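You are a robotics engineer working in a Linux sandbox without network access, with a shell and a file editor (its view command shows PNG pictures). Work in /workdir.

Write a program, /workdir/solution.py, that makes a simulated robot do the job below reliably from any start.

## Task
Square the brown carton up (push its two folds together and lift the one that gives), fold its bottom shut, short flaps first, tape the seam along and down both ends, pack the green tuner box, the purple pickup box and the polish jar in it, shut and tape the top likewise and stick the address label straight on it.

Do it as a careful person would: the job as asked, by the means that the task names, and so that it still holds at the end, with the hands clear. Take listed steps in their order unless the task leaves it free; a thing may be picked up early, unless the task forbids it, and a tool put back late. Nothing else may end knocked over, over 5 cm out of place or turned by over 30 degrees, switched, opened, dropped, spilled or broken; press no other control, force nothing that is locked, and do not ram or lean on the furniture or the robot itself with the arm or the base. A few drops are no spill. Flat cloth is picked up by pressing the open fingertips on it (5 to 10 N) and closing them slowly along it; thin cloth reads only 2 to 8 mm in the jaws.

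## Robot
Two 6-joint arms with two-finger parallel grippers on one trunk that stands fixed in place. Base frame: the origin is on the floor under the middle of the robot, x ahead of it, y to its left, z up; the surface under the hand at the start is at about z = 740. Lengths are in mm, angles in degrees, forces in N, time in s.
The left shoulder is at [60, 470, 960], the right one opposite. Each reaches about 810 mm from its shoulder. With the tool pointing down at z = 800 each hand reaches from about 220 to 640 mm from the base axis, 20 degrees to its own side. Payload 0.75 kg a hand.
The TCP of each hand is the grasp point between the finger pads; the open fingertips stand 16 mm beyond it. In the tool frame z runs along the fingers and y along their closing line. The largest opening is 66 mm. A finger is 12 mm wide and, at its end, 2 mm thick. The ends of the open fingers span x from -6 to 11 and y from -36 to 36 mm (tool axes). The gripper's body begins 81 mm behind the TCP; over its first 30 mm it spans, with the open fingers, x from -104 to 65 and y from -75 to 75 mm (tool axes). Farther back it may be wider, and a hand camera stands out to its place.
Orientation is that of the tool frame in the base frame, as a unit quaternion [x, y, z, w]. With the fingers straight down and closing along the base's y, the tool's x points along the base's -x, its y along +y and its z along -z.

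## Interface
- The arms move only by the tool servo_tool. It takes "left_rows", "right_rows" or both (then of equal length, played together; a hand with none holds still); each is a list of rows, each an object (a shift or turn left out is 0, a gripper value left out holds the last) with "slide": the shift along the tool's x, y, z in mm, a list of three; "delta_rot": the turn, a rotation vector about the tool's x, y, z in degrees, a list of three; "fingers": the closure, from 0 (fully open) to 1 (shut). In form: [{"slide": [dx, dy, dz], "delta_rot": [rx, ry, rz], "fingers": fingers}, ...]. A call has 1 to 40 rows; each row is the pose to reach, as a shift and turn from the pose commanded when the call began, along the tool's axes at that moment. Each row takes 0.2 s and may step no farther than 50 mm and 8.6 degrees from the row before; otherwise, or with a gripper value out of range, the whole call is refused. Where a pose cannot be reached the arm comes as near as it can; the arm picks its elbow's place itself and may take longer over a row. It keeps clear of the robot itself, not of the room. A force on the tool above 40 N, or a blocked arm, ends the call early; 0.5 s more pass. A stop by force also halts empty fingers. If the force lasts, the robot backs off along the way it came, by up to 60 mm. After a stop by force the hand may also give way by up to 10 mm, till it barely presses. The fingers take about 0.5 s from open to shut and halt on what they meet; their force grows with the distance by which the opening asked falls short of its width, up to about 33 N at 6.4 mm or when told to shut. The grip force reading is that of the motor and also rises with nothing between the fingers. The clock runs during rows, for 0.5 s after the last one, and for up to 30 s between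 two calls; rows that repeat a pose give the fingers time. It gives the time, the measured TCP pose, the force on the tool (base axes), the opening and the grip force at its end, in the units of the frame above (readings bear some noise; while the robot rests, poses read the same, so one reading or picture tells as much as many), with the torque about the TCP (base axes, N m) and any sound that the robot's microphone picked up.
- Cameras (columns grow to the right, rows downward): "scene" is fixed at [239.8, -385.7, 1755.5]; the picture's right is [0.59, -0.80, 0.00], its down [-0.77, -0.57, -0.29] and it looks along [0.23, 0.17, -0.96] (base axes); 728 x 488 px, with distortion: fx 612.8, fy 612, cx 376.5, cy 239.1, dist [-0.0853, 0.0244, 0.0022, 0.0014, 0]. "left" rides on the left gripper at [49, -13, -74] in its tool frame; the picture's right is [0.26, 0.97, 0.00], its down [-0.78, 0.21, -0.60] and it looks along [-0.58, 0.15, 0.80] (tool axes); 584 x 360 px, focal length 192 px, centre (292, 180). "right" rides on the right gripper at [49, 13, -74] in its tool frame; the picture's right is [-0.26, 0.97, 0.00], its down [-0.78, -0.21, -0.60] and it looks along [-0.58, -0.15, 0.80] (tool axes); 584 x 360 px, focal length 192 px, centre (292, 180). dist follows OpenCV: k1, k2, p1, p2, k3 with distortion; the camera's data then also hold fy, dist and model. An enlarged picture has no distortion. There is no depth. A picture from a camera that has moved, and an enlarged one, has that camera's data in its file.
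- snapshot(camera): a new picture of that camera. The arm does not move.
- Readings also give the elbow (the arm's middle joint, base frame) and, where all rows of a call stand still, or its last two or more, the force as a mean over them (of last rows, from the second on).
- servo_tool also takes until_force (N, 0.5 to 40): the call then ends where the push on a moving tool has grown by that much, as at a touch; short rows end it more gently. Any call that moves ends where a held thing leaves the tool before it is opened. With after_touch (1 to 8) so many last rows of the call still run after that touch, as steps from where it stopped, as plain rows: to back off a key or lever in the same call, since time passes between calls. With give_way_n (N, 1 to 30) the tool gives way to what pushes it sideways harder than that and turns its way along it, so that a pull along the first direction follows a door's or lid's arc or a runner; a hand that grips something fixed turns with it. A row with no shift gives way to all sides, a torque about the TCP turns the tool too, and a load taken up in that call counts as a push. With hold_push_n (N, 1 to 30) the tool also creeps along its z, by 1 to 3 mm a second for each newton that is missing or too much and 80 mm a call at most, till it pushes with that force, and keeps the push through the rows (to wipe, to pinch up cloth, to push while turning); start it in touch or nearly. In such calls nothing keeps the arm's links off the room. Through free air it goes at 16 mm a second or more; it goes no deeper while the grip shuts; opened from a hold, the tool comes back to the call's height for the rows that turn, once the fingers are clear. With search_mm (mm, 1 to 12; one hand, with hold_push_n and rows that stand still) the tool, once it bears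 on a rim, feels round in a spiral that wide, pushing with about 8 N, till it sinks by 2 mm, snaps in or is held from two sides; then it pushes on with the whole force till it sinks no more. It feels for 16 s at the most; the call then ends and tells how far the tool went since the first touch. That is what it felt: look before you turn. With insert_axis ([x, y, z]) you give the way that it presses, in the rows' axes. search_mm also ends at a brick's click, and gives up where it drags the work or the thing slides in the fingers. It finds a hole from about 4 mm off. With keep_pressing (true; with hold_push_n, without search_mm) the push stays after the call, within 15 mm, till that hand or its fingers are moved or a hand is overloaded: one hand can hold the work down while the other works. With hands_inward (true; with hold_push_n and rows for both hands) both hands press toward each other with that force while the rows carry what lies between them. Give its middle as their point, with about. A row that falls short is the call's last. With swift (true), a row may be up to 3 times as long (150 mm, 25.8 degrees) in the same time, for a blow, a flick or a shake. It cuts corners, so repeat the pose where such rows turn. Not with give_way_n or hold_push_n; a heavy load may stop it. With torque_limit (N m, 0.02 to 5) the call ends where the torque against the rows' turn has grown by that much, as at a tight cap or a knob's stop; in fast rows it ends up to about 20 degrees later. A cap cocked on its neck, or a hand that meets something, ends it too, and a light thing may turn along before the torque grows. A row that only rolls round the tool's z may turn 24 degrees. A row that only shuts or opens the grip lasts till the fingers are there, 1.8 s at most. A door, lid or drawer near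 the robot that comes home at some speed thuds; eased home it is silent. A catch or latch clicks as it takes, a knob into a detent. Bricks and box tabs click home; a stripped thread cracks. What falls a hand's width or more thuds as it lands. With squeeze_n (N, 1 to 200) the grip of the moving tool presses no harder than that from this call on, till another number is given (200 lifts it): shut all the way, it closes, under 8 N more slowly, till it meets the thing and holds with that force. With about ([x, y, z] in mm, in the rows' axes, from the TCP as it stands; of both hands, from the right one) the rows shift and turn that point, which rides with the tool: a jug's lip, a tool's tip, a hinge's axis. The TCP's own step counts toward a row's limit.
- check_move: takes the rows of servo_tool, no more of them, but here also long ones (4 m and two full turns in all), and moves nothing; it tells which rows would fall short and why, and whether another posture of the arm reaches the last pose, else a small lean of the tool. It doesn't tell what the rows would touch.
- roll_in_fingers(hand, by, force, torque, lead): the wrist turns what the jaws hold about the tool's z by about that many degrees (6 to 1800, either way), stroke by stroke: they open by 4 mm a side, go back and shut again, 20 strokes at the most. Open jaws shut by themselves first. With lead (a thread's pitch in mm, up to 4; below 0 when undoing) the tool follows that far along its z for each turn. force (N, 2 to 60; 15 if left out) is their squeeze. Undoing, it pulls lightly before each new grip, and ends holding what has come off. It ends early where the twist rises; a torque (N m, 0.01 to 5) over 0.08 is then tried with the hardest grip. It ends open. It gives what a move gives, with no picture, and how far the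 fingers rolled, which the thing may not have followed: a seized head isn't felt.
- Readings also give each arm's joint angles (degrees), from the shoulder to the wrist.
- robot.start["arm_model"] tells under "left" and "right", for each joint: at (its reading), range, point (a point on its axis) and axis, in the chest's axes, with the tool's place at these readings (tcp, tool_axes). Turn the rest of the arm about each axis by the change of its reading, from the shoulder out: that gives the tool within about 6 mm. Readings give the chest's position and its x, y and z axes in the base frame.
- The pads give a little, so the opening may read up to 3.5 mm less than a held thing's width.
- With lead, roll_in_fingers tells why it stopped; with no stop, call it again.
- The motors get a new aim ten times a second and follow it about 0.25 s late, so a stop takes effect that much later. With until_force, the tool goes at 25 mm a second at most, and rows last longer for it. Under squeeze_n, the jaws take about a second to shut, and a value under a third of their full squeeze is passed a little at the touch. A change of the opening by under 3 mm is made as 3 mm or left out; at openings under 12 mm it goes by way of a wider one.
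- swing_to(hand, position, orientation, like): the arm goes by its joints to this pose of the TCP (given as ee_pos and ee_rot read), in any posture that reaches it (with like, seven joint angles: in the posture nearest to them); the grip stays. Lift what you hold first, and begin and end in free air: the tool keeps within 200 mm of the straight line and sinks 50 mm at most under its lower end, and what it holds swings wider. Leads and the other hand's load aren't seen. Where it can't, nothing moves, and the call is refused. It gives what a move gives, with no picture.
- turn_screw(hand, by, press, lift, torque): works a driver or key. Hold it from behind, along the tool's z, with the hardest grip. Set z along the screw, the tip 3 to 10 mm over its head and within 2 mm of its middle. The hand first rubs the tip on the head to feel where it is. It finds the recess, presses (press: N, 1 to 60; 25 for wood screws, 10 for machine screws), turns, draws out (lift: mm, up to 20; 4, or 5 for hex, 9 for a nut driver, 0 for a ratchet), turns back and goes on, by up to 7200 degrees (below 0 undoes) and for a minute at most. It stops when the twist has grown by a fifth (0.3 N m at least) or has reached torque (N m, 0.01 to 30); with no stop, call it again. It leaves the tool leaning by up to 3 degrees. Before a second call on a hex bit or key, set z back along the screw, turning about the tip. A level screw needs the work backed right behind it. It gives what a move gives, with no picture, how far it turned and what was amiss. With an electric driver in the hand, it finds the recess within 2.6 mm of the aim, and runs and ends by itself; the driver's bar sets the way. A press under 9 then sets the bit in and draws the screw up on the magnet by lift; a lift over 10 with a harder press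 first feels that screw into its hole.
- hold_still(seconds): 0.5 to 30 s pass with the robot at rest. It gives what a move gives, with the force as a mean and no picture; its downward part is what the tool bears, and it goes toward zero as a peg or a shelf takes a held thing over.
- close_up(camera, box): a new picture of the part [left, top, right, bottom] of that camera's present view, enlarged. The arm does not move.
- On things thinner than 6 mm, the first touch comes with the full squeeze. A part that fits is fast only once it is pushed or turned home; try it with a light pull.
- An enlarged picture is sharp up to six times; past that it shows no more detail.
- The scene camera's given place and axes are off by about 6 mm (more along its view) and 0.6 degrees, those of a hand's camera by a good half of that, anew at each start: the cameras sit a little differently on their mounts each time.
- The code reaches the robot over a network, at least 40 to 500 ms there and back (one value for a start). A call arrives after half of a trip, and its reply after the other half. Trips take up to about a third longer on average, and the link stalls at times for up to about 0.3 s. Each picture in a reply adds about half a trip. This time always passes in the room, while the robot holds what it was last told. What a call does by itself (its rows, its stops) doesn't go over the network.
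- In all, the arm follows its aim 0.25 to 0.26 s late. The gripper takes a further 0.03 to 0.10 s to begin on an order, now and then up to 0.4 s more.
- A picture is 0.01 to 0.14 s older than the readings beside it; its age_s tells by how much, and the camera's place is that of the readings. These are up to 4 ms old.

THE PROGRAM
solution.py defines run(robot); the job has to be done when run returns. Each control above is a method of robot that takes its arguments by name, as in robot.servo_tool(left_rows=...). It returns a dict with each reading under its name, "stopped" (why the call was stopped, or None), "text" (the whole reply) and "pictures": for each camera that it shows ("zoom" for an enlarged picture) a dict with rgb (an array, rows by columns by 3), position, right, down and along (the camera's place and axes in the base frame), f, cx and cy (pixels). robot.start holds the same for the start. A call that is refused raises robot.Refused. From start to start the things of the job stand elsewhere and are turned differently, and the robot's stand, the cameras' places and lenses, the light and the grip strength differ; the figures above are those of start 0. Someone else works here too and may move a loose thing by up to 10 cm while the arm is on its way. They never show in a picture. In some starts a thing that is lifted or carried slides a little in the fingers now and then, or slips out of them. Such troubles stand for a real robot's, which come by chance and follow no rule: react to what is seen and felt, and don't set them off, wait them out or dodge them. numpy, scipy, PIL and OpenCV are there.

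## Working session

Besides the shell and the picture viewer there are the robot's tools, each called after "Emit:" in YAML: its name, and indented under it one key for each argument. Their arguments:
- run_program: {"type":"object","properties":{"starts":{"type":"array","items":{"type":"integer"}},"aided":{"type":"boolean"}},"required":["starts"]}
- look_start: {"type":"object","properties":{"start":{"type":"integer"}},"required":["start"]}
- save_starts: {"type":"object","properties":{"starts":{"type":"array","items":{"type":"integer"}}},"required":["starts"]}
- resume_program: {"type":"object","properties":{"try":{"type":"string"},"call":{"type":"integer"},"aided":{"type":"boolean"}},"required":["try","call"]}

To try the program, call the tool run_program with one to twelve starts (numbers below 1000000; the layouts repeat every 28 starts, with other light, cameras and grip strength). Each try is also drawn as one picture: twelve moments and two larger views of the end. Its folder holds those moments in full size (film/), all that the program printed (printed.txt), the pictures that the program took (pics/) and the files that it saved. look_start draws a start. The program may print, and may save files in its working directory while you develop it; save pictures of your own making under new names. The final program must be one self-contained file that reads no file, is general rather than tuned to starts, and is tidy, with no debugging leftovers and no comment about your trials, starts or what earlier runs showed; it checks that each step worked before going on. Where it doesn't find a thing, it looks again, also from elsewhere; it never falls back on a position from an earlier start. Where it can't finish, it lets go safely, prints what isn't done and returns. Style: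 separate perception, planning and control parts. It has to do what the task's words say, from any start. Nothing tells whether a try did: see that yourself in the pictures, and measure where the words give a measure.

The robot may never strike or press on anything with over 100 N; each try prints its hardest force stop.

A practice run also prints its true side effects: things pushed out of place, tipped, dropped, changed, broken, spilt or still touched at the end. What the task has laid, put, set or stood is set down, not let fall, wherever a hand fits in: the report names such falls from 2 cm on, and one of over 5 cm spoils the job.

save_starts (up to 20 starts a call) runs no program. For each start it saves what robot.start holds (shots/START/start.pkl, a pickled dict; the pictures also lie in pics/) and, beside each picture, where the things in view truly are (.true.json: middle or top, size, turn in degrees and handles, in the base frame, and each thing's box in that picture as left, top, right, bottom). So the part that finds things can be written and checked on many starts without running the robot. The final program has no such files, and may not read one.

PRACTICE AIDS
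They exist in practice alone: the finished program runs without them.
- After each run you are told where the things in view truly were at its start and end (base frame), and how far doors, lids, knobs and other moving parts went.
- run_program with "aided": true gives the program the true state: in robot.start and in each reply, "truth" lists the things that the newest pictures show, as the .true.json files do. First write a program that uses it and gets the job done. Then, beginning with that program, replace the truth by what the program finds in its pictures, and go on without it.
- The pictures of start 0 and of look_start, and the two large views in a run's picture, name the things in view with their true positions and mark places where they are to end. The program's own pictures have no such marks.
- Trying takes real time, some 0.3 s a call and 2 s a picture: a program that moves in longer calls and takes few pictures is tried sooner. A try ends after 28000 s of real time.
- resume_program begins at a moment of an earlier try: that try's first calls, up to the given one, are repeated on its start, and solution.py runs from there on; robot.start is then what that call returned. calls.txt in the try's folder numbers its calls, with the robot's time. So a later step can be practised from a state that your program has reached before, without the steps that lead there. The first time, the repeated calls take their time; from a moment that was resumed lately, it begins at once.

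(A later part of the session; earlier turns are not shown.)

```bash
cd /workdir; cat dev/eye.py dev/e8.py dev/dbg.py
```

```text
ERRORS = {'left': vec(1.5, 1, 1, 3, 3, 3, 3, 3, 3, 0.3, 0.3, 0.3), 'scene': vec(6, 6, 10, 0.6, 0.6, 0.6)}
ERRORS['right'] = ERRORS['left']

# Weights on log(red/green), log(blue/green) and log(green), each less the table's; then the values for 'not' and 'surely'.
COLOURS = {'brown': ((1, -1, 0), 0.07, 0.33), 'red': ((1, 0.3, 0), 0.3, 0.7), 'dark': ((0, 0.5, -1), 0.2, 0.7),
           'white': ((-0.5, 0.5, 1), 0.05, 0.45), 'green tuner box': ((-1, -0.3, 0), 0.1, 0.3),
           'purple pickup box': ((1.3, 1, 0), 0.14, 0.36), 'polish jar': ((-1.2, -1, 0), 0.2, 0.6)}


def hull(points):
    return cv2.convexHull(points.astype(np.float32), returnPoints=False).ravel()


def sample(image, px, outside=0.0):
    px = px.astype(np.float32).reshape(len(px), -1, 2)
    return cv2.remap(image, px[..., 0], px[..., 1], cv2.INTER_LINEAR, borderMode=cv2.BORDER_CONSTANT, borderValue=outside)


class View:
    """A picture, with what is known of the camera that took it."""

    def __init__(self, camera, picture, read, optics):
        self.camera, self.read, self.optics = camera, read, optics
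        rgb = np.ascontiguousarray(picture['rgb'][..., :3])
        self.f = vec(picture['f'], picture.get('fy', picture['f']))
        self.middle = vec(picture['cx'], picture['cy']) - 0.5
        if np.any(picture.get('dist', 0)):
            K = np.array([[self.f[0], 0, self.middle[0]], [0, self.f[1], self.middle[1]], [0, 0, 1]])
            rgb = cv2.undistort(rgb, K, np.array(picture['dist'], float))
        self.rgb = rgb
        axes = Rotation.from_matrix(np.column_stack([picture[k] for k in ('right', 'down', 'along')])).as_matrix()
        self.mount = pose(picture['position'], axes)
        if camera in HANDS:
            self.mount = inv(forward(camera, read)) @ self.mount
        light = np.log(cv2.GaussianBlur(rgb.astype(np.float32), (0, 0), 0.7) + 6)
        self.tones = np.dstack([light[..., 0] - light[..., 1], light[..., 2] - light[..., 1], light[..., 1]])
        self.hidden = np.zeros(rgb.shape[:2], np.uint8)
        self.scores = {}

    def pose(self, error=None):
        e = self.optics.error[self.camera] if error is None else error
        T = self.mount @ pose(e[-6:-3], from_rotvec(e[-3:]))
        return forward(self.camera, self.read + e[:6]) @ T if self.camera in HANDS else T

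    def project(self, points, T=None):
        T = self.pose() if T is None else T
        P = (np.asarray(points, float) - T[:3, 3]) @ T[:3, :3]
        return P[..., :2] / np.maximum(P[..., 2:], 8.0) * self.f + self.middle

    def lift(self, px, z):
        """The points at the height z that these pixels show."""
        T = self.pose()
        rays = np.column_stack([(px - self.middle) / self.f, np.ones(len(px))]) @ T[:3, :3].T
        return T[:3, 3] + rays * ((z - T[2, 3]) / np.minimum(rays[:, 2], -1e-3))[:, None]

    def cover(self, solids, T=None):
        T = self.pose() if T is None else T
        mask = np.zeros(self.rgb.shape[:2], np.uint8)
        for solid in solids:
            if ((solid - T[:3, 3]) @ T[:3, 2]).max() > 8:
                px = np.clip(self.project(solid, T), -20000, 20000)
                cv2.fillConvexPoly(mask, np.round(px[hull(px)] * 8).astype(np.int32), 1, shift=3)
        return mask

    def hide(self, solids, rim=5):
        self.hidden |= cv2.dilate(self.cover(solids), np.ones((2 * rim + 1,) * 2, np.uint8))

    def table_tones(self):
        px = self.project(lattice(np.arange(400, 620, 8), np.arange(-750, 380, 8), (TABLE,)))
        tones = sample(self.tones, px)[:, 0][sample(self.hidden, px, 1)[:, 0] == 0]
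        if len(tones) < 100:
            tones = self.tones[self.hidden == 0]
        tones = tones[tones[:, 2] > np.percentile(tones[:, 2], 80) - 0.45]
        warm = tones[:, 0] - tones[:, 1]
        return np.median(tones[np.abs(warm - np.percentile(warm, 30)) < 0.08], axis=0)

    def score(self, colour):
        """For each pixel, from 0 to 1, how surely it has this colour."""
        if colour not in self.scores:
            if 'table' not in self.scores:
                here = self.table_tones()
                self.scores['table'] = np.append(self.optics.cast.setdefault(self.camera, here[:2]), here[2])
            weights, none, sure = COLOURS[colour]
            tones = self.tones - self.scores['table']
            s = np.clip((tones @ vec(*weights) - none) / (sure - none), 0, 1).astype(np.float32)
            if colour == 'purple pickup box':
                s *= np.clip((np.minimum(tones[..., 0] + 0.02, tones[..., 1] - 0.02)) / 0.08, 0, 1).astype(np.float32)
            if colour in ITEMS or colour == 'white':
                s = cv2.morphologyEx(s, cv2.MORPH_CLOSE, np.ones((5, 5), np.uint8))
            self.scores[colour] = s
        return self.scores[colour]

    def outline(self, solids, T, step=4.0):
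        """Points on the outline of some convex solids: two corners' numbers, the share of the second, and the outward normal."""
        corners, first, rows = np.vstack(solids), 0, []
        px, depth = self.project(corners, T), (corners - T[:3, 3]) @ T[:3, 2]
        for solid in solids:
            ring = first + hull(px[first:first + len(solid)])
            centre = px[ring].mean(0)
            first += len(solid)
            for a, b in zip(ring, np.roll(ring, -1)):
                d = px[b] - px[a]
                length = np.hypot(*d)
                if min(depth[a], depth[b]) > 20 and length > 1.0:
                    n = vec(d[1], -d[0]) / length
                    count = int(np.clip(length / step + 0.5, 1, 60))
                    rows += [(a, b, (i + 0.5) / count, *(n if n @ (px[a] - centre) > 0 else -n)) for i in range(count)]
        rows = np.array(rows).reshape(-1, 5)
        ends, share, normals = rows[:, :2].astype(int), rows[:, 2:3], rows[:, 3:]
        if not len(rows):
            return ends, share, normals
        at = self.project(between(corners, ends, share), T)
        blocked = self.cover(solids, T) | self.hidden
        keep = (sample(blocked, at + 2 * normals, 1) + sample(blocked, at + 4 * normals, 1) + sample(self.hidden, at - 2 * normals, 1))[:, 0] == 0
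        return ends[keep], share[keep], normals[keep]

    def edges(self, colour, at, normals, reach):
        """How far along each normal the colour ends, and whether it plainly does."""
        ts = np.arange(-reach - 1, reach + 1.01, 0.5)
        px = at[:, None] + ts[None, :, None] * normals[:, None]
        w, score = max(1.5, reach / 5) * normals[:, None], self.score(colour)
        fall = sample(score, px - w) - sample(score, px + w) + 0.5 * (sample(score, px - 2 * w) - sample(score, px + 2 * w))
        fall *= (sample(self.hidden, px - 2 * w, 1) + sample(self.hidden, px + 2 * w, 1)) == 0
        best = np.argmax(fall * np.exp(-0.5 * (ts / reach) ** 2), axis=1)
        peak = fall[np.arange(len(at)), best]
        weights = np.maximum(fall - 0.6 * peak[:, None], 0) * (np.abs(ts - ts[best][:, None]) <= max(3, reach / 2.5)) + 1e-9
        return (weights * ts).sum(1) / weights.sum(1), peak > 0.45


def between(corners, ends, share):
    return corners[ends[:, 0]] * (1 - share) + corners[ends[:, 1]] * share


class Optics:
    """What has been learnt of the cameras: the errors of their places, and their colour casts."""

    def __init__(self):
        self.error = {c: np.zeros(len(spread)) for c, spread in ERRORS.items()}
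        self.cast = {}


class Model:
    """A thing's outline: parts(values) gives its solids by colour; the values are expected within spread."""

    def __init__(self, parts, values, spread):
        self.parts, self.values, self.spread = parts, np.array(values, float), np.array(spread, float)
        self.expected = self.values.copy()
        self.agreement, self.seen = 0.0, 0


def fit(models, views, reaches=(24, 16, 10, 6, 4, 3, 3), calibrate=False):
    """Moves the models, and if asked the cameras, till the outlines lie on the colours' edges."""
    optics = views[0].optics
    cameras = sorted({v.camera for v in views}) if calibrate else []
    blocks = [m.values for m in models] + [optics.error[c] for c in cameras]
    starts = np.cumsum([0] + [len(b) for b in blocks])
    spread = np.concatenate([m.spread for m in models] + [ERRORS[c] for c in cameras])
    expected = np.concatenate([m.expected for m in models] + [0 * ERRORS[c] for c in cameras])
    for reach in reaches:
        shapes = [[m.parts(v) for v in [m.values] + list(m.values + 0.05 * np.eye(len(m.values)))] for m in models]
        J, r, tally = [], [], np.zeros((len(models), 2))
        for view in views:
            T, error = view.pose(), optics.error[view.camera]
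            moved = [view.pose(error + 0.05 * e) for e in np.eye(len(error))] if calibrate else []
            for i, variants in enumerate(shapes):
                for colour, solids in variants[0].items():
                    ends, share, normals = view.outline(solids, T)
                    if not len(ends):
                        continue
                    points = between(np.vstack(solids), ends, share)
                    at = view.project(points, T)
                    shift, plain = view.edges(colour, at, normals, reach)
                    tally[i] += np.sum(plain & (np.abs(shift) < 2)), len(at)
                    rows = np.zeros((len(at), len(spread)))
                    for k, variant in enumerate(variants[1:]):
                        rows[:, starts[i] + k] = ((view.project(between(np.vstack(variant[colour]), ends, share), T) - at) * normals).sum(1)
                    for k, M in enumerate(moved):
                        rows[:, starts[len(models) + cameras.index(view.camera)] + k] = ((view.project(points, M) - at) * normals).sum(1)
                    J.append(rows[plain] / 0.05)
                    r.append(shift[plain])
        for m, (good, total) in zip(models, tally):
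            m.agreement, m.seen = good / max(total, 1), int(good)
        if not r:
            return
        J, r, step = np.vstack(J), np.concatenate(r), np.zeros(len(spread))
        for scale in (reach, reach / 2, reach / 4, reach / 4):
            w = 1 / (1 + ((r - J @ step) / scale) ** 2) ** 2 / (0.8 * reach) ** 2
            step = np.linalg.solve(J.T @ (J * w[:, None]) + np.diag(spread ** -2.0),
                                   J.T @ (w * r) + (expected - np.concatenate(blocks)) / spread ** 2)
        for block, first in zip(blocks, starts):
            block += step[first:first + len(block)]


def robot_solids(rig, camera):
    """The parts of the arms that may stand in a camera's view."""
    out = []
    for hand, arm in rig.arm.items():
        out += [apply(arm.at, finger_points(arm.width, k)) for k in (-1, 1)]
        if hand == camera:
            out += [apply(arm.at, lattice((-24, 26), (k * arm.width / 2, k * (arm.width / 2 + 38)), (-36, -62))) for k in (-1, 1)]
        else:
            out += [apply(b.T, cuboid(2 * b.half)) for b in arm_blocks(hand, arm.q)]
        out.append(cuboid((150, 150, 180), (60, 470 * SIDE[hand], 900)))
    return out


def looking(hand, target, azimuth, down, distance, roll=0.0):
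    """The pose in which a hand's camera sees a target beyond the fingertips, along the given direction."""
    R = level(azimuth, down, roll) @ ry(9)
    return pose(np.asarray(target, float) - distance * direction(azimuth, down) - R @ vec(49, -13 * SIDE[hand], -74), R)


def direction(azimuth, down=0.0):
    return rz(azimuth) @ ry(down) @ X


def level(azimuth, down, roll=0.0):
    """Tool axes with the fingers pointing this way and the jaws level, the camera under them; then rolled."""
    return aim(direction(azimuth, down), direction(azimuth + 90)) @ rz(roll)
def run(robot):
    rig=start(robot,{h:np.zeros(6) for h in HANDS}); optics=Optics(); views=[]; tr={}
    def shot(c):
        r=robot.snapshot(camera=c); v=View(c,r['pictures'][c],rig.arm[c].read.copy() if c in HANDS else None,optics); v.hide(robot_solids(rig,c))
        views.append((c,r['pictures'][c],v.read,v.hidden)); tr.update({t['name']:t for t in things(r)})
    room=[Block(pose((600,0,780)),(900,2400,100)),Block(pose((850,-150,900)),(400,700,300))]
    P=(430,-230,740)
    L=[looking('left',(440,150,740),-30,65,480),looking('left',P,-75,48,600),looking('left',P,-50,45,520,-50),looking('left',P,-100,42,570,40),looking('left',P,-75,45,520,150),looking('left',(430,-120,740),-50,65,480,-110)]
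    R=[looking('right',P,20,60,520),looking('right',P,75,45,520),looking('right',P,-15,48,480,-20),looking('right',P,40,75,470,-60),looking('right',P,50,52,470,140),looking('right',(440,-560,740),-10,65,480)]
    for l,r in zip(L,R):
        for h,T in (('left',l),('right',r)):
            print(h,I(T[:3,3]),ease(h,[T]),[I(q) for q in postures(h,T)[:1]])
    for l,r in zip(L,R):
        travel(rig,'left',l,room,1); travel(rig,'right',r,room,1); shot('left'); shot('right')
        if l is L[0] or l is L[-1]: shot('scene')
    pickle.dump((views,tr),open('views.pkl','wb'))
import pickle, time
np.set_printoptions(precision=1, suppress=True, linewidth=200)
def I(v): return ','.join('%d'%round(x) for x in v)
def show(rig, tag='', *hands):
    r=rig.reply
    s='[%s] t=%.0f'%(tag,r['t'])+(' STOP '+r['stopped'][11:75] if r['stopped'] else '')
    for h in hands or HANDS:
        A=rig.arm[h]
        s+=' | %s %s lag %s rot %s F %s w %.0f'%(h[0].upper(),I(apply(A.at,(0,0,16))),I(A.lag),I(rotvec(A.goal[:3,:3]@A.at[:3,:3].T)),I(A.force),A.width)+(' q '+I(A.q) if margin(A.q)<15 else '')
    extra=[l for l in r['text'].split('\n') if l and not l.startswith(('stopped','left_','right_','t:','chest','left joints','right joints'))]
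    if extra: s+='\n   '+' | '.join(extra)
    print(s)
def truth(r, full=False):
    o=[]; fl={}
    for t in things(r):
        n=t['name'].replace('brown carton','C')
        if 'now' in t: fl[n]=t['now']
        elif n in('C',) or n=='red tape gun' and MEMO.get('gun') or full or n not in KNOWN and 'leaflet' not in n: o.append('%s %s y%s t%s'%(n.split()[-1],I(t.get('centre',t.get('top',[]))),t.get('yaw'),t.get('tilt')))
    g=lambda n: '%d'%fl[n] if n in fl else '-'
    o.append('wall '+(g('C right wall') if 'C right wall' in fl else g('C left wall')))
    for e in ('bottom','top'):
        v=[g('C %s %s flap'%(k,e)) for k in ('left','right','front','back')]
        if any(x not in '-0' for x in v): o.append(e[0].upper()+'lrfb '+','.join(v))
    print('     ~','; '.join(o))
KNOWN=('red tape gun','instruction leaflet','leaflet','green tuner box','purple pickup box','polish jar','address label','label feeder','C inside')
def snap(rig, cam='scene', box=None):
    r=rig.robot.snapshot(camera=cam) if box is None else rig.robot.close_up(camera=cam,box=list(box))
    truth(r); MEMO['truth']=things(r); _dump(rig)
    return r
def zoom_at(rig, P, half, cam='scene'):
    p=rig.robot.start['pictures']['scene'] if cam=='scene' and 'scene' in rig.robot.start.get('pictures',{}) else None
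    if p is None:
        if cam=='scene':
            if not hasattr(rig,'_sc'): rig._sc=rig.robot.snapshot(camera='scene')['pictures']['scene']
            p=rig._sc
    d=np.asarray(P,float)-p['position']; z=d@p['along']
    u=p['cx']+p['f']*(d@p['right'])/z; v=p['cy']+p['f']*(d@p['down'])/z; h=half*p['f']/z
    H,W=p['rgb'].shape[:2]
    return snap(rig,cam,[int(max(0,u-1.49*h)),int(max(0,v-h)),int(min(W,u+1.49*h)),int(min(H,v+h))])
import sys, builtins
_log=open('log.txt','w')
def print(*a,**k):
    builtins.print(*a,**k,file=_log); _log.flush()
def tilt(d,a): return unit(-Z*np.cos(np.radians(a))+unit(d)*np.sin(np.radians(a)))
def resync(rig):
    for h in HANDS:
        pass
import base64
RESUME=None
_states=open('states.pkl','wb')
MEMO={}
def _dump(rig):
    pickle.dump((rig.reply['t'],{'arms':{h:dict(a.__dict__) for h,a in rig.arm.items()},'memo':MEMO}),_states); _states.flush()
def _wrap(name):
    f=getattr(Rig,name)
    def g(self,*a,**k):
        r=f(self,*a,**k); _dump(self); return r
    setattr(Rig,name,g)
_wrap('drive'); _wrap('swing')
OFF4={'left':vec(2.0,-0.1,0.7,-2.4,-4.45,2.9),'right':vec(0.37,0.15,-0.07,-0.75,-0.08,-3.17)}
def start(robot,off=OFF4):
    rig=Rig(robot)
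    for h in HANDS: rig.arm[h].offset=off[h].copy(); rig.arm[h].stay()
    if RESUME:
        st=pickle.loads(base64.b64decode(RESUME))
        if 'cmd' in st:
            for h in HANDS: rig.arm[h].sent=st['cmd'][h]
        else:
            for h in HANDS: rig.arm[h].__dict__.update(st['arms'][h])
            MEMO.update(st['memo'])
        rig.take(robot.start); _dump(rig)
    return rig
def things(r):
    t=r.get('truth',[]); return t if isinstance(t,list) else t.get('things',[])
def carton_truth(r):
    T={t['name'].replace('brown carton ','').replace(' flap',''):t for t in things(r)}
    A=[];B=[]
    M={'left bottom':(121.75,0,-47),'right bottom':(-121.75,0,-47),'left top':(121.75,0,47),'right top':(-121.75,0,47),
       'front bottom':(0,-86.75,-51),'front top':(0,-86.75,51),'back bottom':(0,86.75,-51),'back top':(0,86.75,51)}
    for k,m in M.items():
        if k in T: A.append(m); B.append(T[k]['pivot'])
    for k,m in {'brown carton':(0,-86.75,0),'left wall':(121.75,0,0),'right wall':(-121.75,0,0),'back wall':(0,86.75,0)}.items():
        if k in T: A.append(m); B.append(T[k]['centre'])
    A=np.array(A,float);B=np.array(B,float)
    R=Rotation.align_vectors(B-B.mean(0),A-A.mean(0))[0].as_matrix()
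    C=pose(B.mean(0)-R@A.mean(0),R)
    pass
    return C
def way(az,down): return vec(np.cos(np.radians(az))*np.cos(np.radians(down)),np.sin(np.radians(az))*np.cos(np.radians(down)),-np.sin(np.radians(down)))
def upright(C):
    """level frame of a standing carton: x along the seam toward the left, z up, origin on the hinge plane of the upper short flaps"""
    ex=C[:3,0]*np.sign(C[1,0]); ex=unit(ex*(1,1,0))
    return pose(C[:3,3]+47*Z,np.column_stack([ex,np.cross(Z,ex),Z]))
def seam_truth(r,up='bottom'):
    T={t['name'].replace('brown carton ','').replace(' flap',''):t for t in things(r)}
    def wall(k):
        for n in (k+' '+up,k+' top',k+' bottom'):
            if n in T: return np.array(T[n]['pivot'],float)*(1,1,0)
    l,r_,f,b=[wall(k) for k in ('left','right','front','back')]
    if l is None or r_ is None:
        return upright(carton_truth(r))
    e=unit(l-r_); e=e*np.sign(e[1]); U=pose((l+r_)/2+Z*(923 if up=='bottom' else 841),np.column_stack([e,np.cross(Z,e),Z]))
    return U

def look(rig,hand,P,half):
    """zoom of a hand camera on a point"""
    s=SIDE[hand]; d=apply(inv(rig.at(hand)),P)-(49,-13*s,-74)
    z=d@(-.58,.15*s,.8); u=292+192*(d@(.26*s,.97,0))/z; v=180+192*(d@(-.78,.21*s,-.6))/z; h=max(30,half*192/z)
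    u=np.clip(u,1.62*h,584-1.62*h); v=np.clip(v,h,360-h)
    return snap(rig,hand,[int(u-1.62*h),int(v-h),int(u+1.62*h),int(v+h)])
```

```bash
cd /workdir; cat dev/sq.py dev/gun0.py dev/e5.py dev/e6.py dev/e7.py; cat dev/e2.py dev/e3.py dev/e4.py
```

```text
def item(r,name):
    t=[t for t in things(r) if t['name'].startswith(name)][0]
    return pose(t['centre'],rz(t['yaw']))
def down(hand,p,yaw,near):
    """tool-down pose with the tool's x along +-yaw, whichever suits"""
    c=[]
    for k in (0,180):
        T=pose(p,rz(yaw+k)@aim(-Z,Y)); q=postures(hand,T)
        if q and margin(q[0])>0: c.append((abs(q[0][5]-near),k,T))
    return min(c)[2]
def carry(rig,hand,P,to,turn=0):
    yaw=np.degrees(np.arctan2(P[1,0],P[0,0]))
    T=down(hand,(*P[:2,3],766),yaw,20); G=pose((*to,767),rz(turn)@T[:3,:3])
    rig.move(hand,shifted(T,(0,0,110)),fingers=0); rig.move(hand,T,mm=15); rig.grip(hand,1); show(rig,'gripped')
    rig.move(hand,shifted(T,(0,0,70)),shifted(G,(0,0,70))); rig.move(hand,G,mm=12); rig.grip(hand,0); rig.move(hand,shifted(G,(0,0,110)))
def notch(F,th,pre=0,dz=0,t=25,x=-25):
    """right hand: the lower fingertip in the right fold at shear angle th"""
    s,c=np.sin(np.radians(th)),np.cos(np.radians(th)); R=aim(tilt(Y,t),Y)
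    return F@pose(vec(x,-120-170*c+pre,2+170*s+dz)-R@vec(0,-33,16),R)
def stand_pose(F,W,phi,g,back=0,turn=0):
    k=min(1,phi/60); k=k*k*(3-2*k); M=blend(F,W,k); a=np.radians(max(phi,60))
    roll=k*(88.5*np.sin(a)-136.5*np.cos(a)-88.5); a=np.radians(phi)
    return M@pose((roll,0,136.5*np.sin(a)+88.5*np.cos(a)+2*np.sin(2*a)+min(2,phi/3)),ry(phi))@pose((-108-back,g[0]*121.75,g[1]),level(0,g[2]+turn))
def stand_path(F,W,g):
    return [stand_pose(F,W,0,g,50)]+[stand_pose(F,W,p,g) for p in range(0,91,10)]+[stand_pose(F,W,90,g,25,-15),stand_pose(F,W,90,g,52,-30)]
def best_stand(F,W):
    return max((ease('right',stand_path(F,W,g)),g) for g in [(k,z,t) for k in (1,-1) for z in (-40,-20,0,25,50) for t in (5,12,20,28,35)])
def short_pose(U,k,a,r,t=25,side=-22):
    s,c=np.sin(np.radians(a)),np.cos(np.radians(a)); R=aim(tilt(-Y,t),X)@rot(X,0)
    R=rot(Y,k*np.interp(a,(0,60),(8,0)))@R
    P=vec(k*(121.75-r*s),side,r*c)+vec(k*c,0,s)*(1.75+2.5*s)
    return U@pose(P-R@vec(0,k*33,16),R)
def spiral(a): return np.interp(a,(-15,0,45,70,135),(76,76,52,48,48))
def long_pose(U,hand,a,r=65,st=10):
    k=SIDE[hand]; s,c=np.sin(np.radians(a)),np.cos(np.radians(a))
    R=aim(tilt(-k*X,45 if k>0 else 30),k*Y); R=R if R[2,0]<0 and k>0 or R[2,0]>0 and k<0 else R@rz(180)
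    n=vec(0,k*c,s); P=vec(st,k*(86.75-r*s),4+r*c)+n*(1.75+2*c+4*s)
    return U@tip_pose(P,R)

FIX4=[Block(pose((576,125,777)),(120,118,75)),Block(pose((516,125,815)),(46,76,4)),Block(pose((760,-200,870)),(200,420,260)),Block(pose((470,-535,769)),(330,130,58))]
def flap_truth(r,name):
    """hinge frame: x along the hinge, y inward, z up; and the angle"""
    T={t['name'].replace('brown carton ','').replace(' flap',''):t for t in things(r)}
    C=carton_truth(r); side,end=name.split()
    t=T.get(name) or T.get(side+' top') or T.get(side+' bottom')
    p=np.array(t['pivot'],float); e=unit(np.array(t['axis'])*(1,1,0)); n=np.cross(Z,e)
    if n@(C[:3,3]-p)<0: e,n=-e,-n
    p[2]=C[2,3]+(47 if side in('left','right') else 51)
    return pose(p,np.column_stack([e,n,Z])),T[name]['now'] if name in T else None
def pinch_pose(H,a,r=78,side=0,flip=0):
    return H@pose(R=rot(X,-a))@pose((side,0,r),aim(-Z,Y)@rz(180*flip))
def pinch_plan(hand,H,top=50,side=12):
    return max((ease(hand,[pinch_pose(H,a,78,0,f) for a in np.linspace(0,top,6)]),f,side*(1-2*f)*-1) for f in (0,1))
def on_flap(H,a,r,side=0,off=0):
    return apply(H@pose(R=rot(X,-a)),(side,-1.75-off,r))
def fold_pose(H,a,b,w,g,r=62):
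    side,f,t=g; R=H[:3,:3]@rot(X,-b)@rot(Y,t)@aim(-Z,Y)@rz(180*f)
    return pose(on_flap(H,a,r,side)-R@vec(0,(f-0.5)*w,16),R)
def fold_paths(H,g,top,end):
    A=[fold_pose(H,a,a,3.5,g) for a in np.linspace(0,top,9)]
    B=[fold_pose(H,top+da,top-db,w,g,r) for da,db,w,r in((2,0,10,62),(5,2,17,61),(9,5,24,60),(13,9,30,59))]
    B+=[fold_pose(H,a,np.interp(a,(top+13,85),(top-9,0)),30,g,58) for a in np.linspace(top+13,end,9)[1:]]
    return A,B
def fold_plan(hand,H,end,blocks,sides,tops=(48,42,36,30),a0=0,ts=(-30,-15,0,15,30)):
    best=[]
    for top in tops:
        c=[]
        for g in [(s,f,t) for s in sides for f in (0,1) for t in ts]:
            A,B=fold_paths(H,g,top,end); P=[fold_pose(H,a0,a0,3.5,g,107)]+[fold_pose(H,a,a,3.5,g) for a in np.linspace(a0,top,5)]+B[1::2]
            c.append((min(ease(hand,P),15)+min(clearance(P[2:],blocks,30)*2,10)-0.05*abs(g[2]),ease(hand,P),clearance(P[2:],blocks,30),g,top))
        b=max(c); best.append(b)
        if b[1]>4 and b[2]>-2: return b
    return max(best)
def standing(H,length): return Block(H@pose((0,0,43)),(length,3.5,86))
def fold(rig,hand,name,others,end,sides=(-20,-10,0,10,20)):
    r=snap(rig); H,a0=flap_truth(r,name); U=seam_truth(r)
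    blocks=[standing(flap_truth(r,n)[0],240) for n in others]
    _,e,c,g,top=fold_plan(hand,H,end,blocks,sides); print(name,e,c,g,top); A,B=fold_paths(H,g,top,end)
    travel(rig,hand,shifted(A[0],(0,0,45)),FIX4+[carton_block(U)],0.3); rig.move(hand,A[0],mm=12); rig.grip(hand,1)
    rig.play({hand:A[1:]}); show(rig,'top',hand); truth(rig.robot.snapshot(camera='scene'))
    rig.play({hand:B},{hand:[1,0.77,0.66,0.545]}); show(rig,'end',hand); truth(rig.robot.snapshot(camera='scene'))
    rig.play({hand:[fold_pose(H,a,0,30,g,58) for a in np.linspace(end,min(end-30,80),4)[1:]]+line(fold_pose(H,min(end-30,80),0,30,g,58),fold_pose(H,90,0,30,g,58)@pose((0,0,-110)))})
def left_pose(U,x,y,z,t=45):
    return U@tip_pose((x,y,z),aim(tilt(-X,t),-Y))
def straddle(H,side,f,b,w,d=25,z=-9):
    R=H[:3,:3]@rot(X,-b)@aim(-Z,Y)@rz(180*f)
    return pose(apply(H,(side,d,z))-R@vec(0,(0.5-f)*w,16),R)
def fork(H,k,b,r=-10,w=14,t=50,x=78,d=7):
    """hand at the end k (along H x), inner tip at (d, r) turned by b"""
    z=rot(X,-b)@vec(-k*np.sin(np.radians(t)),0,-np.cos(np.radians(t))); n=rot(X,-b)@Y
    R=aim(z,n); R=R if R[2,0]<0 else R@rz(180)
    tip=vec(k*x,d,-10)+(r+10)*(rot(X,-b)@Z)+vec(0,0,5*np.sin(np.radians(t)))
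    return H@tip_pose(tip-n*w/2,R)
def right_pose(U,x,y,z,t=35):
    return U@tip_pose((x,y,z),aim(tilt(X,t),-Y))
def low(H,k,b,r=-8,t=45,x=80):
    z=vec(-k*np.sin(np.radians(t)),0,-np.cos(np.radians(t))); R=aim(z,Y); R=R if R[2,0]<0 else R@rz(180)
    return H@pose(R=rot(X,-b))@tip_pose((k*x,0,r+4),R)
def fold_on(rig,hand,H,g,a0,top,end,hold=0):
    A,B=fold_paths(H,g,top,end)
    rig.play({hand:[fold_pose(H,a,a,3.5,g) for a in np.linspace(a0,top,int((top-a0)/6)+2)[1:]]},loose=True); show(rig,'top',hand); truth(rig.robot.snapshot(camera='scene'))
    rig.play({hand:B},{hand:[1,0.77,0.66,0.545]},loose=True); show(rig,'end',hand); truth(rig.robot.snapshot(camera='scene'))
    if hold: rig.take(rig.robot.hold_still(seconds=hold))
    rig.move(hand,shifted(fold_pose(H,90,0,30,g,58),(0,0,110)))
ROLLER=vec(105.7,-62.3,0)
def GTd(d,u=-80): return pose((u,-22.5,-3),ry(-d)@np.diag([1.0,-1,-1]))
def gun_truth(r):
    t=[t for t in things(r) if t['name']=='red tape gun'][0]; R=rz(t['yaw']); return pose(np.array(t['centre'])+R@vec(36,8,0),R)
def gun_at(U,x,z,phi,y=0):
    u=-(np.cos(np.radians(phi))*Z+np.sin(np.radians(phi))*X); R=np.column_stack([u,np.cross(Y,u),Y])
    return U@pose(vec(x,y,z)-R@ROLLER,R)
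def track(s,off=0):
    """roller centre (x,z) and normal angle at arc position s (0 = middle of the top)"""
    k=np.sign(s); a=abs(s); e=123.5; r=12; q=r*np.pi/2
    th=np.clip((a-e)/q,0,1)*np.pi/2; p=vec(min(a,e)+(r+off)*np.sin(th),5.75+(r+off)*np.cos(th)-max(0,a-e-q))
    return k*p[0],p[1],k*np.degrees(th)
GUNPTS=np.vstack([lattice((-54,0,54),(-54,0,54),(-29,29)),lattice((94,118),(-74,-38),(-29,29)),lattice((-193,-130),(-33,-11),(-18,18))])
def roll(rig,U,G,ss,phis,force,off=0):
    P=[];F=[]
    for s,phi,f in np.broadcast(ss,phis,force):
        x,z,th=track(s,off); P.append(gun_at(U,x,z,phi)@G); F.append(-f*U[:3,:3]@vec(np.sin(np.radians(th)),0,np.cos(np.radians(th))))
    return rig.play({'right':P},push={'right':np.array(F)},loose=True)
def roller_at(rig,U,G,tag):
    g=inv(U)@rig.at('right')@inv(G); print('[%s] t=%.0f roller %s phi %.0f lag %s F %s w %.0f %s'%(tag,rig.reply['t'],I(apply(g,ROLLER)),np.degrees(np.arctan2(-g[0,0],-g[2,0])),I(rig.arm['right'].lag@U[:3,:3]),I(rig.arm['right'].force@U[:3,:3]),rig.arm['right'].width,rig.reply['stopped'] or ''), *[l for l in rig.reply['text'].split('\n') if 'sound' in l or 'heard' in l])
def run(robot):
    rig=start(robot,{h:np.zeros(6) for h in HANDS}); g=np.random.default_rng(2); data=[]
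    park={'left':tip_pose((330,330,1000),level(0,90)),'right':tip_pose((330,-480,1000),level(0,90))}
    for h in HANDS: rig.swing(h,postures(h,park[h])[0])
    def rec(h,qprev,kind):
        A=rig.arm[h]
        qc=follow(h,[A.sent],A.read)[0]
        data.append(dict(h=h,qc=qc,q=A.read.copy(),qprev=qprev,F=A.force,M=rig.reply[h+'_torque'],kind=kind,want=A.want,drag=A.drag))
    for h in HANDS:
        n=0
        while n<14:
            P=vec(g.uniform(300,480),g.uniform(-220,150) if h=='left' else g.uniform(-480,0),g.uniform(860,1000))
            T=tip_pose(P,level(np.degrees(np.arctan2(P[1]-470*SIDE[h],P[0]-60))+g.uniform(-70,70),g.uniform(15,90),g.uniform(-90,90)))
            q=postures(h,T)
            if not q or margin(q[0])<10 or q[0][4]<15 or abs(q[0][3])>130: continue
            if min(apply(T,p)[2] for p in ((-104,0,-110),(0,0,-200),(65,0,-75),(0,75,-80),(0,-75,-80)))<850: continue
            q=q[0]; A=rig.arm[h]; q0=A.read.copy()
            path=joint_line(h,A.want,q,4.0)
            if min(t[2,3] for t in path)<850: continue
            n+=1
            rig.play({h:path}); rec(h,q0,'far')
            for k in range(3):
                q2=q+g.choice([-1,1],6)*g.uniform(1,2.5,6) if k%2==0 else 2*q-q2
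                q0=A.read.copy()
                rig.play({h:joint_line(h,A.want,q2,1.0)}); rec(h,q0,'slow')
        rig.move(h,shifted(rig.goal(h),(0,0,40)))
        rig.swing(h,postures(h,park[h])[0])
    # pressing on the table
    h='right'
    for az,down,P in ((0,90,(380,-450)),(70,50,(380,-450)),(0,50,(380,-450))):
        T=tip_pose((*P,800),level(az,down)); rig.swing(h,postures(h,shifted(T,(0,0,80)))[0]); rig.move(h,T,fingers=1)
        for z in (750,742,738,734,730,726,730,734,738,742,760):
            q0=rig.arm[h].read.copy(); rig.move(h,tip_pose((*P,z),level(az,down)),mm=4); rec(h,q0,'press')
        rig.move(h,shifted(T,(0,0,80)))
    pickle.dump(data,open('cal.pkl','wb'))
FIX4=[Block(pose((576,125,777)),(120,118,75)),Block(pose((516,125,815)),(46,76,4)),Block(pose((760,-200,870)),(200,420,260)),Block(pose((470,-535,769)),(330,130,58))]
def run(robot):
    rig=start(robot); r=snap(rig); U=seam_truth(r); H,_=flap_truth(r,'back bottom'); k=np.sign(H[:3,0]@U[:3,0])
    H2,a=flap_truth(r,'back bottom'); a=a if a>20 else 40
    _,e,c,g,top=fold_plan('right',H2,96,[standing(flap_truth(r,'front bottom')[0],240)],(-k*65,-k*85),(58,54,50),a,(-45,-30,0,30,45)); print(e,c,g,top)
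    rig.move('right',right_pose(U,-87,28,20),right_pose(U,-100,28,110)); snap(rig)
    travel(rig,'right',fold_pose(H2,a,a,3.5,g,110),FIX4+[carton_block(U,75)],0.4); rig.move('right',fold_pose(H2,a,a,3.5,g),mm=12); rig.grip('right',1); show(rig,'over')
    rig.grip('left',0.7,loose=True); rig.move('left',rig.goal('left')@pose((0,0,-110)),mm=15,push=0*Z,loose=True); show(rig,'out'); snap(rig)
    A,B=fold_paths(H2,g,top,92)
    rig.play({'right':[fold_pose(H2,x,x,3.5,g) for x in np.linspace(a,top,3)[1:]]+B},{'right':[1,1,1,0.77,0.66,0.545]},loose=True)
    rig.move('right',fold_pose(H2,92,0,0,g,52),fingers=1,push=-12*Z,loose=True); show(rig,'flat','right'); r=snap(rig); U=seam_truth(r)
    H,_=flap_truth(r,'front bottom'); k=np.sign(H[:3,0]@U[:3,0]); T=low(H,k,0,62,x=85); f=int(T[:3,1]@H[:3,1]<0); g=(k*85,f,max((-45,45),key=lambda t:fold_pose(H,0,0,3,(0,f,t))[:3,2]@T[:3,2]))
    A,B=fold_paths(H,g,48,92)
    travel(rig,'left',shifted(A[0],(0,0,45)),FIX4+[carton_block(U)],0.3); rig.move('left',A[0],mm=12); rig.grip('left',1)
    rig.play({'left':A[1:]},loose=True); show(rig,'top','left'); snap(rig)
    rig.play({'left':B},{'left':[1,0.77,0.66,0.545]},loose=True); show(rig,'end','left'); r=snap(rig); U=seam_truth(r)
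    rig.move('left',left_pose(U,85,0,10),fingers=0,push=-8*Z,loose=True); rig.move('left',left_pose(U,85,0,9),push=-14*Z)
    rig.move('right',shifted(rig.goal('right'),(0,0,90)),push=0*Z); show(rig,'hold','left'); snap(rig)
def go(rig,U,G,pts,n=6):
    """pts: (x,z,phi,fx,fz); from the last one on"""
    P=[];F=[]; a=np.array(MEMO['g'],float)
    for b in pts:
        b=np.array(b,float); k=max(1,int(max(np.linalg.norm((b-a)[:2])/n,abs(b-a)[2]/4,np.abs(b-a)[3:].max()/3)+.99))
        for t in np.linspace(a,b,k+1)[1:]: P.append(gun_at(U,t[0],t[1],t[2])@G); F.append(U[:3,:3]@vec(t[3],0,t[4]))
        a=b
    MEMO['g']=a
    return rig.play({'right':P},push={'right':np.array(F)},loose=True)
def run(robot):
    rig=start(robot); U=MEMO['U']; G=GTd(29.5); MEMO['g']=(-40,18,-12,3,-10)
    Zm=lambda t:(roller_at(rig,U,G,t),look(rig,'left',apply(U,(135,0,-15)),80))
    S=lambda x:U@tip_pose((x,0,-55),aim(tilt(-X,65),-Y))
    rig.move('left',left_pose(U,30,0,50),push=0*Z); rig.move('left',left_pose(U,170,0,40),S(150),S(127))
    go(rig,U,G,[(110,18,-12,3,-10)],10); roller_at(rig,U,G,'top'); zoom_at(rig,apply(U,(0,0,-15)),130)
    go(rig,U,G,[(123,18,-5,3,-8),(131,16,10,1,-6)],4); roller_at(rig,U,G,'corner'); zoom_at(rig,apply(U,(0,0,-15)),130)
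    rig.move('left',S(200),tip_pose((480,120,900),aim(tilt(way(-110,0),95),-X)))
    Zm('free')
    go(rig,U,G,[(135,10,35,-1,-4),(136,0,58,-1,-3)],4); Zm('round')
    go(rig,U,G,[(136,-25,58,-1,-3)],4); Zm('down')
    go(rig,U,G,[(136,-55,58,-1,-3)],4); Zm('down')
    for x,z,phi in ((138,-58,48),(146,-62,38),(156,-66,28),(175,-70,28)):
        go(rig,U,G,[(x,z,phi,0,-3)],4); Zm('cut')
def run(robot):
    rig=start(robot); show(rig,'resume')
    BOX=(200,150,560,390)
    T=rig.cmd['right']
    rig.move('right',shifted(T,(0,-25,25)),shifted(T,(0,-60,45)),shifted(T,(0,-90,90)),mm=5); show(rig,'up')
    snap(rig,'scene',BOX)
def run(robot):
    rig=start(robot)
    K=GTd(29)
    def at(x,y,z,lean=10): return gun_up((x,y,z),0,lean)@K
    for x,y,z in ((555,-300,748),(445,-130,748),(340,-300,748),(445,-455,738)):
        if posture('right',at(x,y,z)) is None or margin(postures('right',at(x,y,z))[0])<3: print('skip',x,y); continue
        rig.move('right',at(x,y,815),mm=15,deg=3); show(rig,'above')
        rig.move('right',at(x,y,z),mm=5); show(rig,'down')
        rig.move('right',at(x,y+70,z),mm=5); show(rig,'drag')
        zoom_at(rig,(x,y+30,790),80)
        rig.move('right',at(x,y+70,815),mm=8); show(rig,'lift')
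def run(robot):
    rig=start(robot)
    r=snap(rig); U=upright(carton_truth(r))
    def H(a,r=62,off=8):
        s,c=np.sin(np.radians(a)),np.cos(np.radians(a))
        return U@tip_pose((-121.75+r*s-off*c,0,r*c+2*s),aim(-Z,Y))
    rig.move('right',tip_pose((425,-345,1050),level(0,100)))
    T=H(-25); rig.move('right',shifted(T,(0,0,75)),T,fingers=0.5); show(rig,'beside')
    a0=-25
    for a in (0,20,45,90,135):
        rig.play({'right':[H(x) for x in np.arange(a0+5,a+1,5)]}); a0=a; show(rig,'a %d'%a); carton_truth(snap(rig))
    rig.move('right',shifted(H(135),(0,20,160)),mm=12); show(rig,'off'); carton_truth(snap(rig))
```

Emit:
run_program:
  starts: [4,18,26,9]
  aided: true

```text
start 4: the program ran to its end; ended at 70 s after 27 calls; force stops 0; side effects: none; picture: runs/050_start4/film.png
truly, at the start (base frame, mm): brown carton middle [445.0, -115.0, 742.0], turned -90.0 degrees; green tuner box middle [444.0, 108.0, 757.0], turned 102.0 degrees; brown carton inside top [400.0, -115.0, 828.0], turned -90.0 degrees; purple pickup box middle [332.0, 126.0, 759.0], turned 155.0 degrees; polish jar middle [353.0, 249.0, 761.0], turned -56.0 degrees; address label middle [516.0, 125.0, 815.0], turned -90.0 degrees; label feeder middle [576.0, 125.0, 777.0], turned -90.0 degrees; brown carton left bottom flap middle [355.0, -80.0, 749.0], turned to 0.0 degrees (shut 90.0, open 0.0); brown carton front bottom flap middle [351.0, -115.0, 742.0], turned to 0.0 degrees (shut 90.0, open 0.0); brown carton back bottom flap middle [351.0, -285.0, 752.0], turned to 0.0 degrees (shut 90.0, open 0.0); brown carton left wall middle [445.0, -80.0, 749.0], turned to 2.0 degrees (shut 90.0, open 0.0); brown carton back wall middle [445.0, -285.0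, 752.0], turned to 178.0 degrees (shut 90.0, open 0.0); brown carton right bottom flap middle [355.0, -320.0, 745.0], turned to -0.0 degrees (shut 90.0, open 0.0); brown carton right wall middle [445.0, -320.0, 745.0], turned to 2.0 degrees (shut 90.0, open 0.0); brown carton left top flap middle [535.0, -80.0, 749.0], turned to 0.0 degrees (shut 90.0, open 0.0); brown carton front top flap middle [539.0, -115.0, 742.0], turned to 0.0 degrees (shut 90.0, open 0.0)
truly, at the end (base frame, mm): green tuner box middle [444.0, 108.0, 757.0], turned 102.0 degrees; brown carton inside top [400.0, -115.0, 828.0], turned -90.0 degrees; purple pickup box middle [332.0, 126.0, 759.0], turned 155.0 degrees; polish jar middle [353.0, 249.0, 761.0], turned -56.0 degrees; address label middle [516.0, 125.0, 815.0], turned -90.0 degrees; brown carton left bottom flap middle [355.0, -80.0, 749.0], turned to 0.0 degrees (shut 90.0, open 0.0); red tape gun middle [464.0, -541.0, 769.0], turned 10.0 degrees; brown carton front bottom flap middle [351.0, -115.0, 742.0], turned to 0.0 degrees (shut 90.0, open 0.0); brown carton left wall middle [445.0, -80.0, 749.0], turned to 2.0 degrees (shut 90.0, open 0.0); label feeder middle [576.0, 125.0, 777.0], turned -90.0 degrees; brown carton left top flap middle [535.0, -80.0, 749.0], turned to 0.0 degrees (shut 90.0, open 0.0); brown carton right bottom flap middle [355.0, -320.0, 745.0], turned to -0.0 degrees (shut 90.0, open 0.0)
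truly, parts that move: brown carton left bottom flap turns from 90 (shut) to 0 (open) degrees: 0 at the start, 0 to 0 on the way, 0 at the end; brown carton front bottom flap turns from 90 (shut) to 0 (open) degrees: 0 at the start, 0 to 0 on the way, 0 at the end; brown carton back bottom flap turns from 90 (shut) to 0 (open) degrees: 0 at the start, 0 to 0 on the way, 0 at the end; brown carton left wall turns from 90 (shut) to 0 (open) degrees: 2 at the start, 2 to 2 on the way, 2 at the end; brown carton back wall turns from 90 (shut) to 0 (open) degrees: 178 at the start, 178 to 178 on the way, 178 at the end; brown carton right bottom flap turns from 90 (shut) to 0 (open) degrees: -0 at the start, -0 to -0 on the way, -0 at the end; brown carton right wall turns from 90 (shut) to 0 (open) degrees: 2 at the start, 2 to 2 on the way, 2 at the end; brown carton left top flap turns from 90 (shut) to 0 (open) degrees: 0 at the start, 0 to 0 on the way, 0 at the end

start 18: the program ran to its end; ended at 68 s after 27 calls; force stops 0; side effects: none; picture: runs/050_start18/film.png
truly, at the start (base frame, mm): brown carton middle [384.0, -204.0, 742.0], turned -89.0 degrees; green tuner box middle [342.0, 198.0, 757.0], turned -109.0 degrees; brown carton inside top [339.0, -205.0, 828.0], turned -89.0 degrees; purple pickup box middle [303.0, -5.0, 759.0], turned 116.0 degrees; polish jar middle [432.0, 168.0, 761.0], turned 179.0 degrees; address label middle [392.0, 16.0, 815.0], turned -101.0 degrees; brown carton back top flap middle [481.0, -372.0, 752.0], turned to 0.0 degrees (shut 90.0, open 0.0); brown carton back wall middle [387.0, -374.0, 752.0], turned to 178.0 degrees (shut 90.0, open 0.0); label feeder middle [451.0, 5.0, 777.0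], turned -101.0 degrees; brown carton back bottom flap middle [293.0, -375.0, 752.0], turned to 0.0 degrees (shut 90.0, open 0.0); brown carton front top flap middle [478.0, -203.0, 742.0], turned to 0.0 degrees (shut 90.0, open 0.0); brown carton left top flap middle [473.0, -167.0, 749.0], turned to 0.0 degrees (shut 90.0, open 0.0); brown carton left bottom flap middle [294.0, -170.0, 749.0], turned to 0.0 degrees (shut 90.0, open 0.0); brown carton left wall middle [383.0, -169.0, 749.0], turned to 2.0 degrees (shut 90.0, open 0.0); brown carton front bottom flap middle [290.0, -206.0, 742.0], turned to 0.0 degrees (shut 90.0, open 0.0); leaflet middle [698.0, -178.0, 873.0], turned -90.0 degrees
truly, at the end (base frame, mm): brown carton middle [384.0, -204.0, 742.0], turned -89.0 degrees; green tuner box middle [342.0, 198.0, 757.0], turned -109.0 degrees; brown carton inside top [339.0, -205.0, 828.0], turned -89.0 degrees; purple pickup box middle [303.0, -5.0, 759.0], turned 116.0 degrees; polish jar middle [432.0, 168.0, 761.0], turned 179.0 degrees; address label middle [392.0, 16.0, 815.0], turned -101.0 degrees; label feeder middle [451.0, 5.0, 777.0], turned -101.0 degrees; red tape gun middle [400.0, -663.0, 769.0], turned 15.0 degrees; brown carton back bottom flap middle [293.0, -375.0, 752.0], turned to 0.0 degrees (shut 90.0, open 0.0); brown carton left bottom flap middle [294.0, -170.0, 749.0], turned to 0.0 degrees (shut 90.0, open 0.0); brown carton back wall middle [387.0, -374.0, 752.0], turned to 178.0 degrees (shut 90.0, open 0.0); brown carton left wall middle [383.0, -169.0, 749.0], turned to 2.0 degrees (shut 90.0, open 0.0); brown carton left top flap middle [473.0, -167.0, 749.0], turned to 0.0 degrees (shut 90.0, open 0.0); brown carton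 front bottom flap middle [290.0, -206.0, 742.0], turned to 0.0 degrees (shut 90.0, open 0.0); brown carton back top flap middle [481.0, -372.0, 752.0], turned to 0.0 degrees (shut 90.0, open 0.0)
truly, parts that move: brown carton back top flap turns from 90 (shut) to 0 (open) degrees: 0 at the start, 0 to 0 on the way, 0 at the end; brown carton back wall turns from 90 (shut) to 0 (open) degrees: 178 at the start, 178 to 178 on the way, 178 at the end; brown carton back bottom flap turns from 90 (shut) to 0 (open) degrees: 0 at the start, 0 to 0 on the way, 0 at the end; brown carton front top flap turns from 90 (shut) to 0 (open) degrees: 0 at the start, 0 to 0 on the way, 0 at the end; brown carton left top flap turns from 90 (shut) to 0 (open) degrees: 0 at the start, 0 to 0 on the way, 0 at the end; brown carton left bottom flap turns from 90 (shut) to 0 (open) degrees: 0 at the start, 0 to 0 on the way, 0 at the end; brown carton left wall turns from 90 (shut) to 0 (open) degrees: 2 at the start, 2 to 2 on the way, 2 at the end; brown carton front bottom flap turns from 90 (shut) to 0 (open) degrees: 0 at the start, 0 to 0 on the way, 0 at the end

start 26: the program ran to its end; ended at 73 s after 27 calls; force stops 0; side effects: none; picture: runs/050_start26/film.png
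truly, at the start (base frame, mm): brown carton middle [505.0, -252.0, 742.0], turned -103.0 degrees; green tuner box middle [521.0, -6.0, 757.0], turned -76.0 degrees; brown carton inside top [461.0, -242.0, 828.0], turned -103.0 degrees; purple pickup box middle [413.0, 16.0, 759.0], turned -91.0 degrees; polish jar middle [426.0, 180.0, 761.0], turned -40.0 degrees; address label middle [577.0, 8.0, 815.0], turned -87.0 degrees; brown carton left bottom flap middle [425.0, -197.0, 749.0], turned to 0.0 degrees (shut 90.0, open 0.0); brown carton front bottom flap middle [414.0, -230.0, 742.0], turned to 0.0 degrees (shut 90.0, open 0.0); brown carton left wall middle [513.0, -217.0, 749.0], turned to 2.0 degrees (shut 90.0, open 0.0); brown carton back bottom flap middle [375.0, -396.0, 752.0], turned to 0.0 degrees (shut 90.0, open 0.0); brown carton right bottom flap middle [371.0, -431.0, 745.0], turned to -0.0 degrees (shut 90.0, open 0.0); brown carton back wall middle [467.0, -417.0, 752.0], turned to 178.0 degrees (shut 90.0, open 0.0); brown carton left top flap middle [600.0, -238.0, 749.0], turned to 0.0 degrees (shut 90.0, open 0.0); label feeder middle [637.0, 11.0, 777.0], turned -87.0 degrees; brown carton front top flap middle [596.0, -273.0, 742.0], turned to 0.0 degrees (shut 90.0, open 0.0); brown carton back top flap middle [558.0, -438.0, 752.0], turned to 0.0 degrees (shut 90.0, open 0.0)
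truly, at the end (base frame, mm): brown carton middle [505.0, -252.0, 742.0], turned -103.0 degrees; green tuner box middle [521.0, -6.0, 757.0], turned -76.0 degrees; brown carton inside top [461.0, -242.0, 828.0], turned -103.0 degrees; purple pickup box middle [413.0, 16.0, 759.0], turned -91.0 degrees; polish jar middle [426.0, 180.0, 761.0], turned -40.0 degrees; address label middle [577.0, 8.0, 815.0], turned -87.0 degrees; brown carton right bottom flap middle [371.0, -431.0, 745.0], turned to -0.0 degrees (shut 90.0, open 0.0); brown carton back bottom flap middle [375.0, -396.0, 752.0], turned to 0.0 degrees (shut 90.0, open 0.0); brown carton back wall middle [467.0, -417.0, 752.0], turned to 178.0 degrees (shut 90.0, open 0.0); red tape gun middle [489.0, -666.0, 769.0], turned 3.0 degrees; brown carton left bottom flap middle [425.0, -197.0, 749.0], turned to 0.0 degrees (shut 90.0, open 0.0)
truly, parts that move: brown carton left bottom flap turns from 90 (shut) to 0 (open) degrees: 0 at the start, 0 to 0 on the way, 0 at the end; brown carton front bottom flap turns from 90 (shut) to 0 (open) degrees: 0 at the start, 0 to 0 on the way, 0 at the end; brown carton left wall turns from 90 (shut) to 0 (open) degrees: 2 at the start, 2 to 2 on the way, 2 at the end; brown carton back bottom flap turns from 90 (shut) to 0 (open) degrees: 0 at the start, 0 to 0 on the way, 0 at the end; brown carton right bottom flap turns from 90 (shut) to 0 (open) degrees: -0 at the start, -0 to -0 on the way, -0 at the end; brown carton back wall turns from 90 (shut) to 0 (open) degrees: 178 at the start, 178 to 178 on the way, 178 at the end; brown carton left top flap turns from 90 (shut) to 0 (open) degrees: 0 at the start, 0 to 0 on the way, 0 at the end; brown carton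 front top flap turns from 90 (shut) to 0 (open) degrees: 0 at the start, 0 to 0 on the way, 0 at the end

start 9: the program ran to its end; ended at 66 s after 27 calls; force stops 0; side effects: none; picture: runs/050_start9/film.png
truly, at the start (base frame, mm): green tuner box middle [419.0, 119.0, 757.0], turned -80.0 degrees; brown carton inside top [440.0, -117.0, 828.0], turned -101.0 degrees; purple pickup box middle [321.0, 153.0, 759.0], turned 137.0 degrees; polish jar middle [367.0, 254.0, 761.0], turned 178.0 degrees; address label middle [516.0, 75.0, 815.0], turned -90.0 degrees; brown carton left bottom flap middle [402.0, -74.0, 749.0], turned to 0.0 degrees (shut 90.0, open 0.0); brown carton front bottom flap middle [392.0, -108.0, 742.0], turned to 0.0 degrees (shut 90.0, open 0.0); brown carton back bottom flap middle [360.0, -275.0, 752.0], turned to 0.0 degrees (shut 90.0, open 0.0); brown carton left wall middle [490.0, -91.0, 749.0], turned to 2.0 degrees (shut 90.0, open 0.0); brown carton back wall middle [452.0, -292.0, 752.0], turned to 178.0 degrees (shut 90.0, open 0.0); label feeder middle [576.0, 75.0, 777.0], turned -90.0 degrees; brown carton left top flap middle [579.0, -108.0, 749.0], turned to 0.0 degrees (shut 90.0, open 0.0); brown carton front top flap middle [576.0, -143.0, 742.0], turned to 0.0 degrees (shut 90.0, open 0.0)
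truly, at the end (base frame, mm): green tuner box middle [419.0, 119.0, 757.0], turned -80.0 degrees; brown carton inside top [440.0, -117.0, 828.0], turned -101.0 degrees; purple pickup box middle [321.0, 153.0, 759.0], turned 137.0 degrees; polish jar middle [367.0, 254.0, 761.0], turned 178.0 degrees; address label middle [516.0, 75.0, 815.0], turned -90.0 degrees; brown carton left bottom flap middle [402.0, -74.0, 749.0], turned to 0.0 degrees (shut 90.0, open 0.0); red tape gun middle [464.0, -591.0, 769.0], turned 10.0 degrees; brown carton front bottom flap middle [392.0, -108.0, 742.0], turned to 0.0 degrees (shut 90.0, open 0.0); label feeder middle [576.0, 75.0, 777.0], turned -90.0 degrees; brown carton left wall middle [490.0, -91.0, 749.0], turned to 2.0 degrees (shut 90.0, open 0.0)
truly, parts that move: brown carton left bottom flap turns from 90 (shut) to 0 (open) degrees: 0 at the start, 0 to 0 on the way, 0 at the end; brown carton front bottom flap turns from 90 (shut) to 0 (open) degrees: 0 at the start, 0 to 0 on the way, 0 at the end; brown carton back bottom flap turns from 90 (shut) to 0 (open) degrees: 0 at the start, 0 to 0 on the way, 0 at the end; brown carton left wall turns from 90 (shut) to 0 (open) degrees: 2 at the start, 2 to 2 on the way, 2 at the end; brown carton back wall turns from 90 (shut) to 0 (open) degrees: 178 at the start, 178 to 178 on the way, 178 at the end; brown carton left top flap turns from 90 (shut) to 0 (open) degrees: 0 at the start, 0 to 0 on the way, 0 at the end; brown carton front top flap turns from 90 (shut) to 0 (open) degrees: 0 at the start, 0 to 0 on the way, 0 at the end; brown carton back top flap turns from 90 (shut) to 0 (open) degrees: 0 at the start, 0 to 0 on the way, 0 at the end
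```

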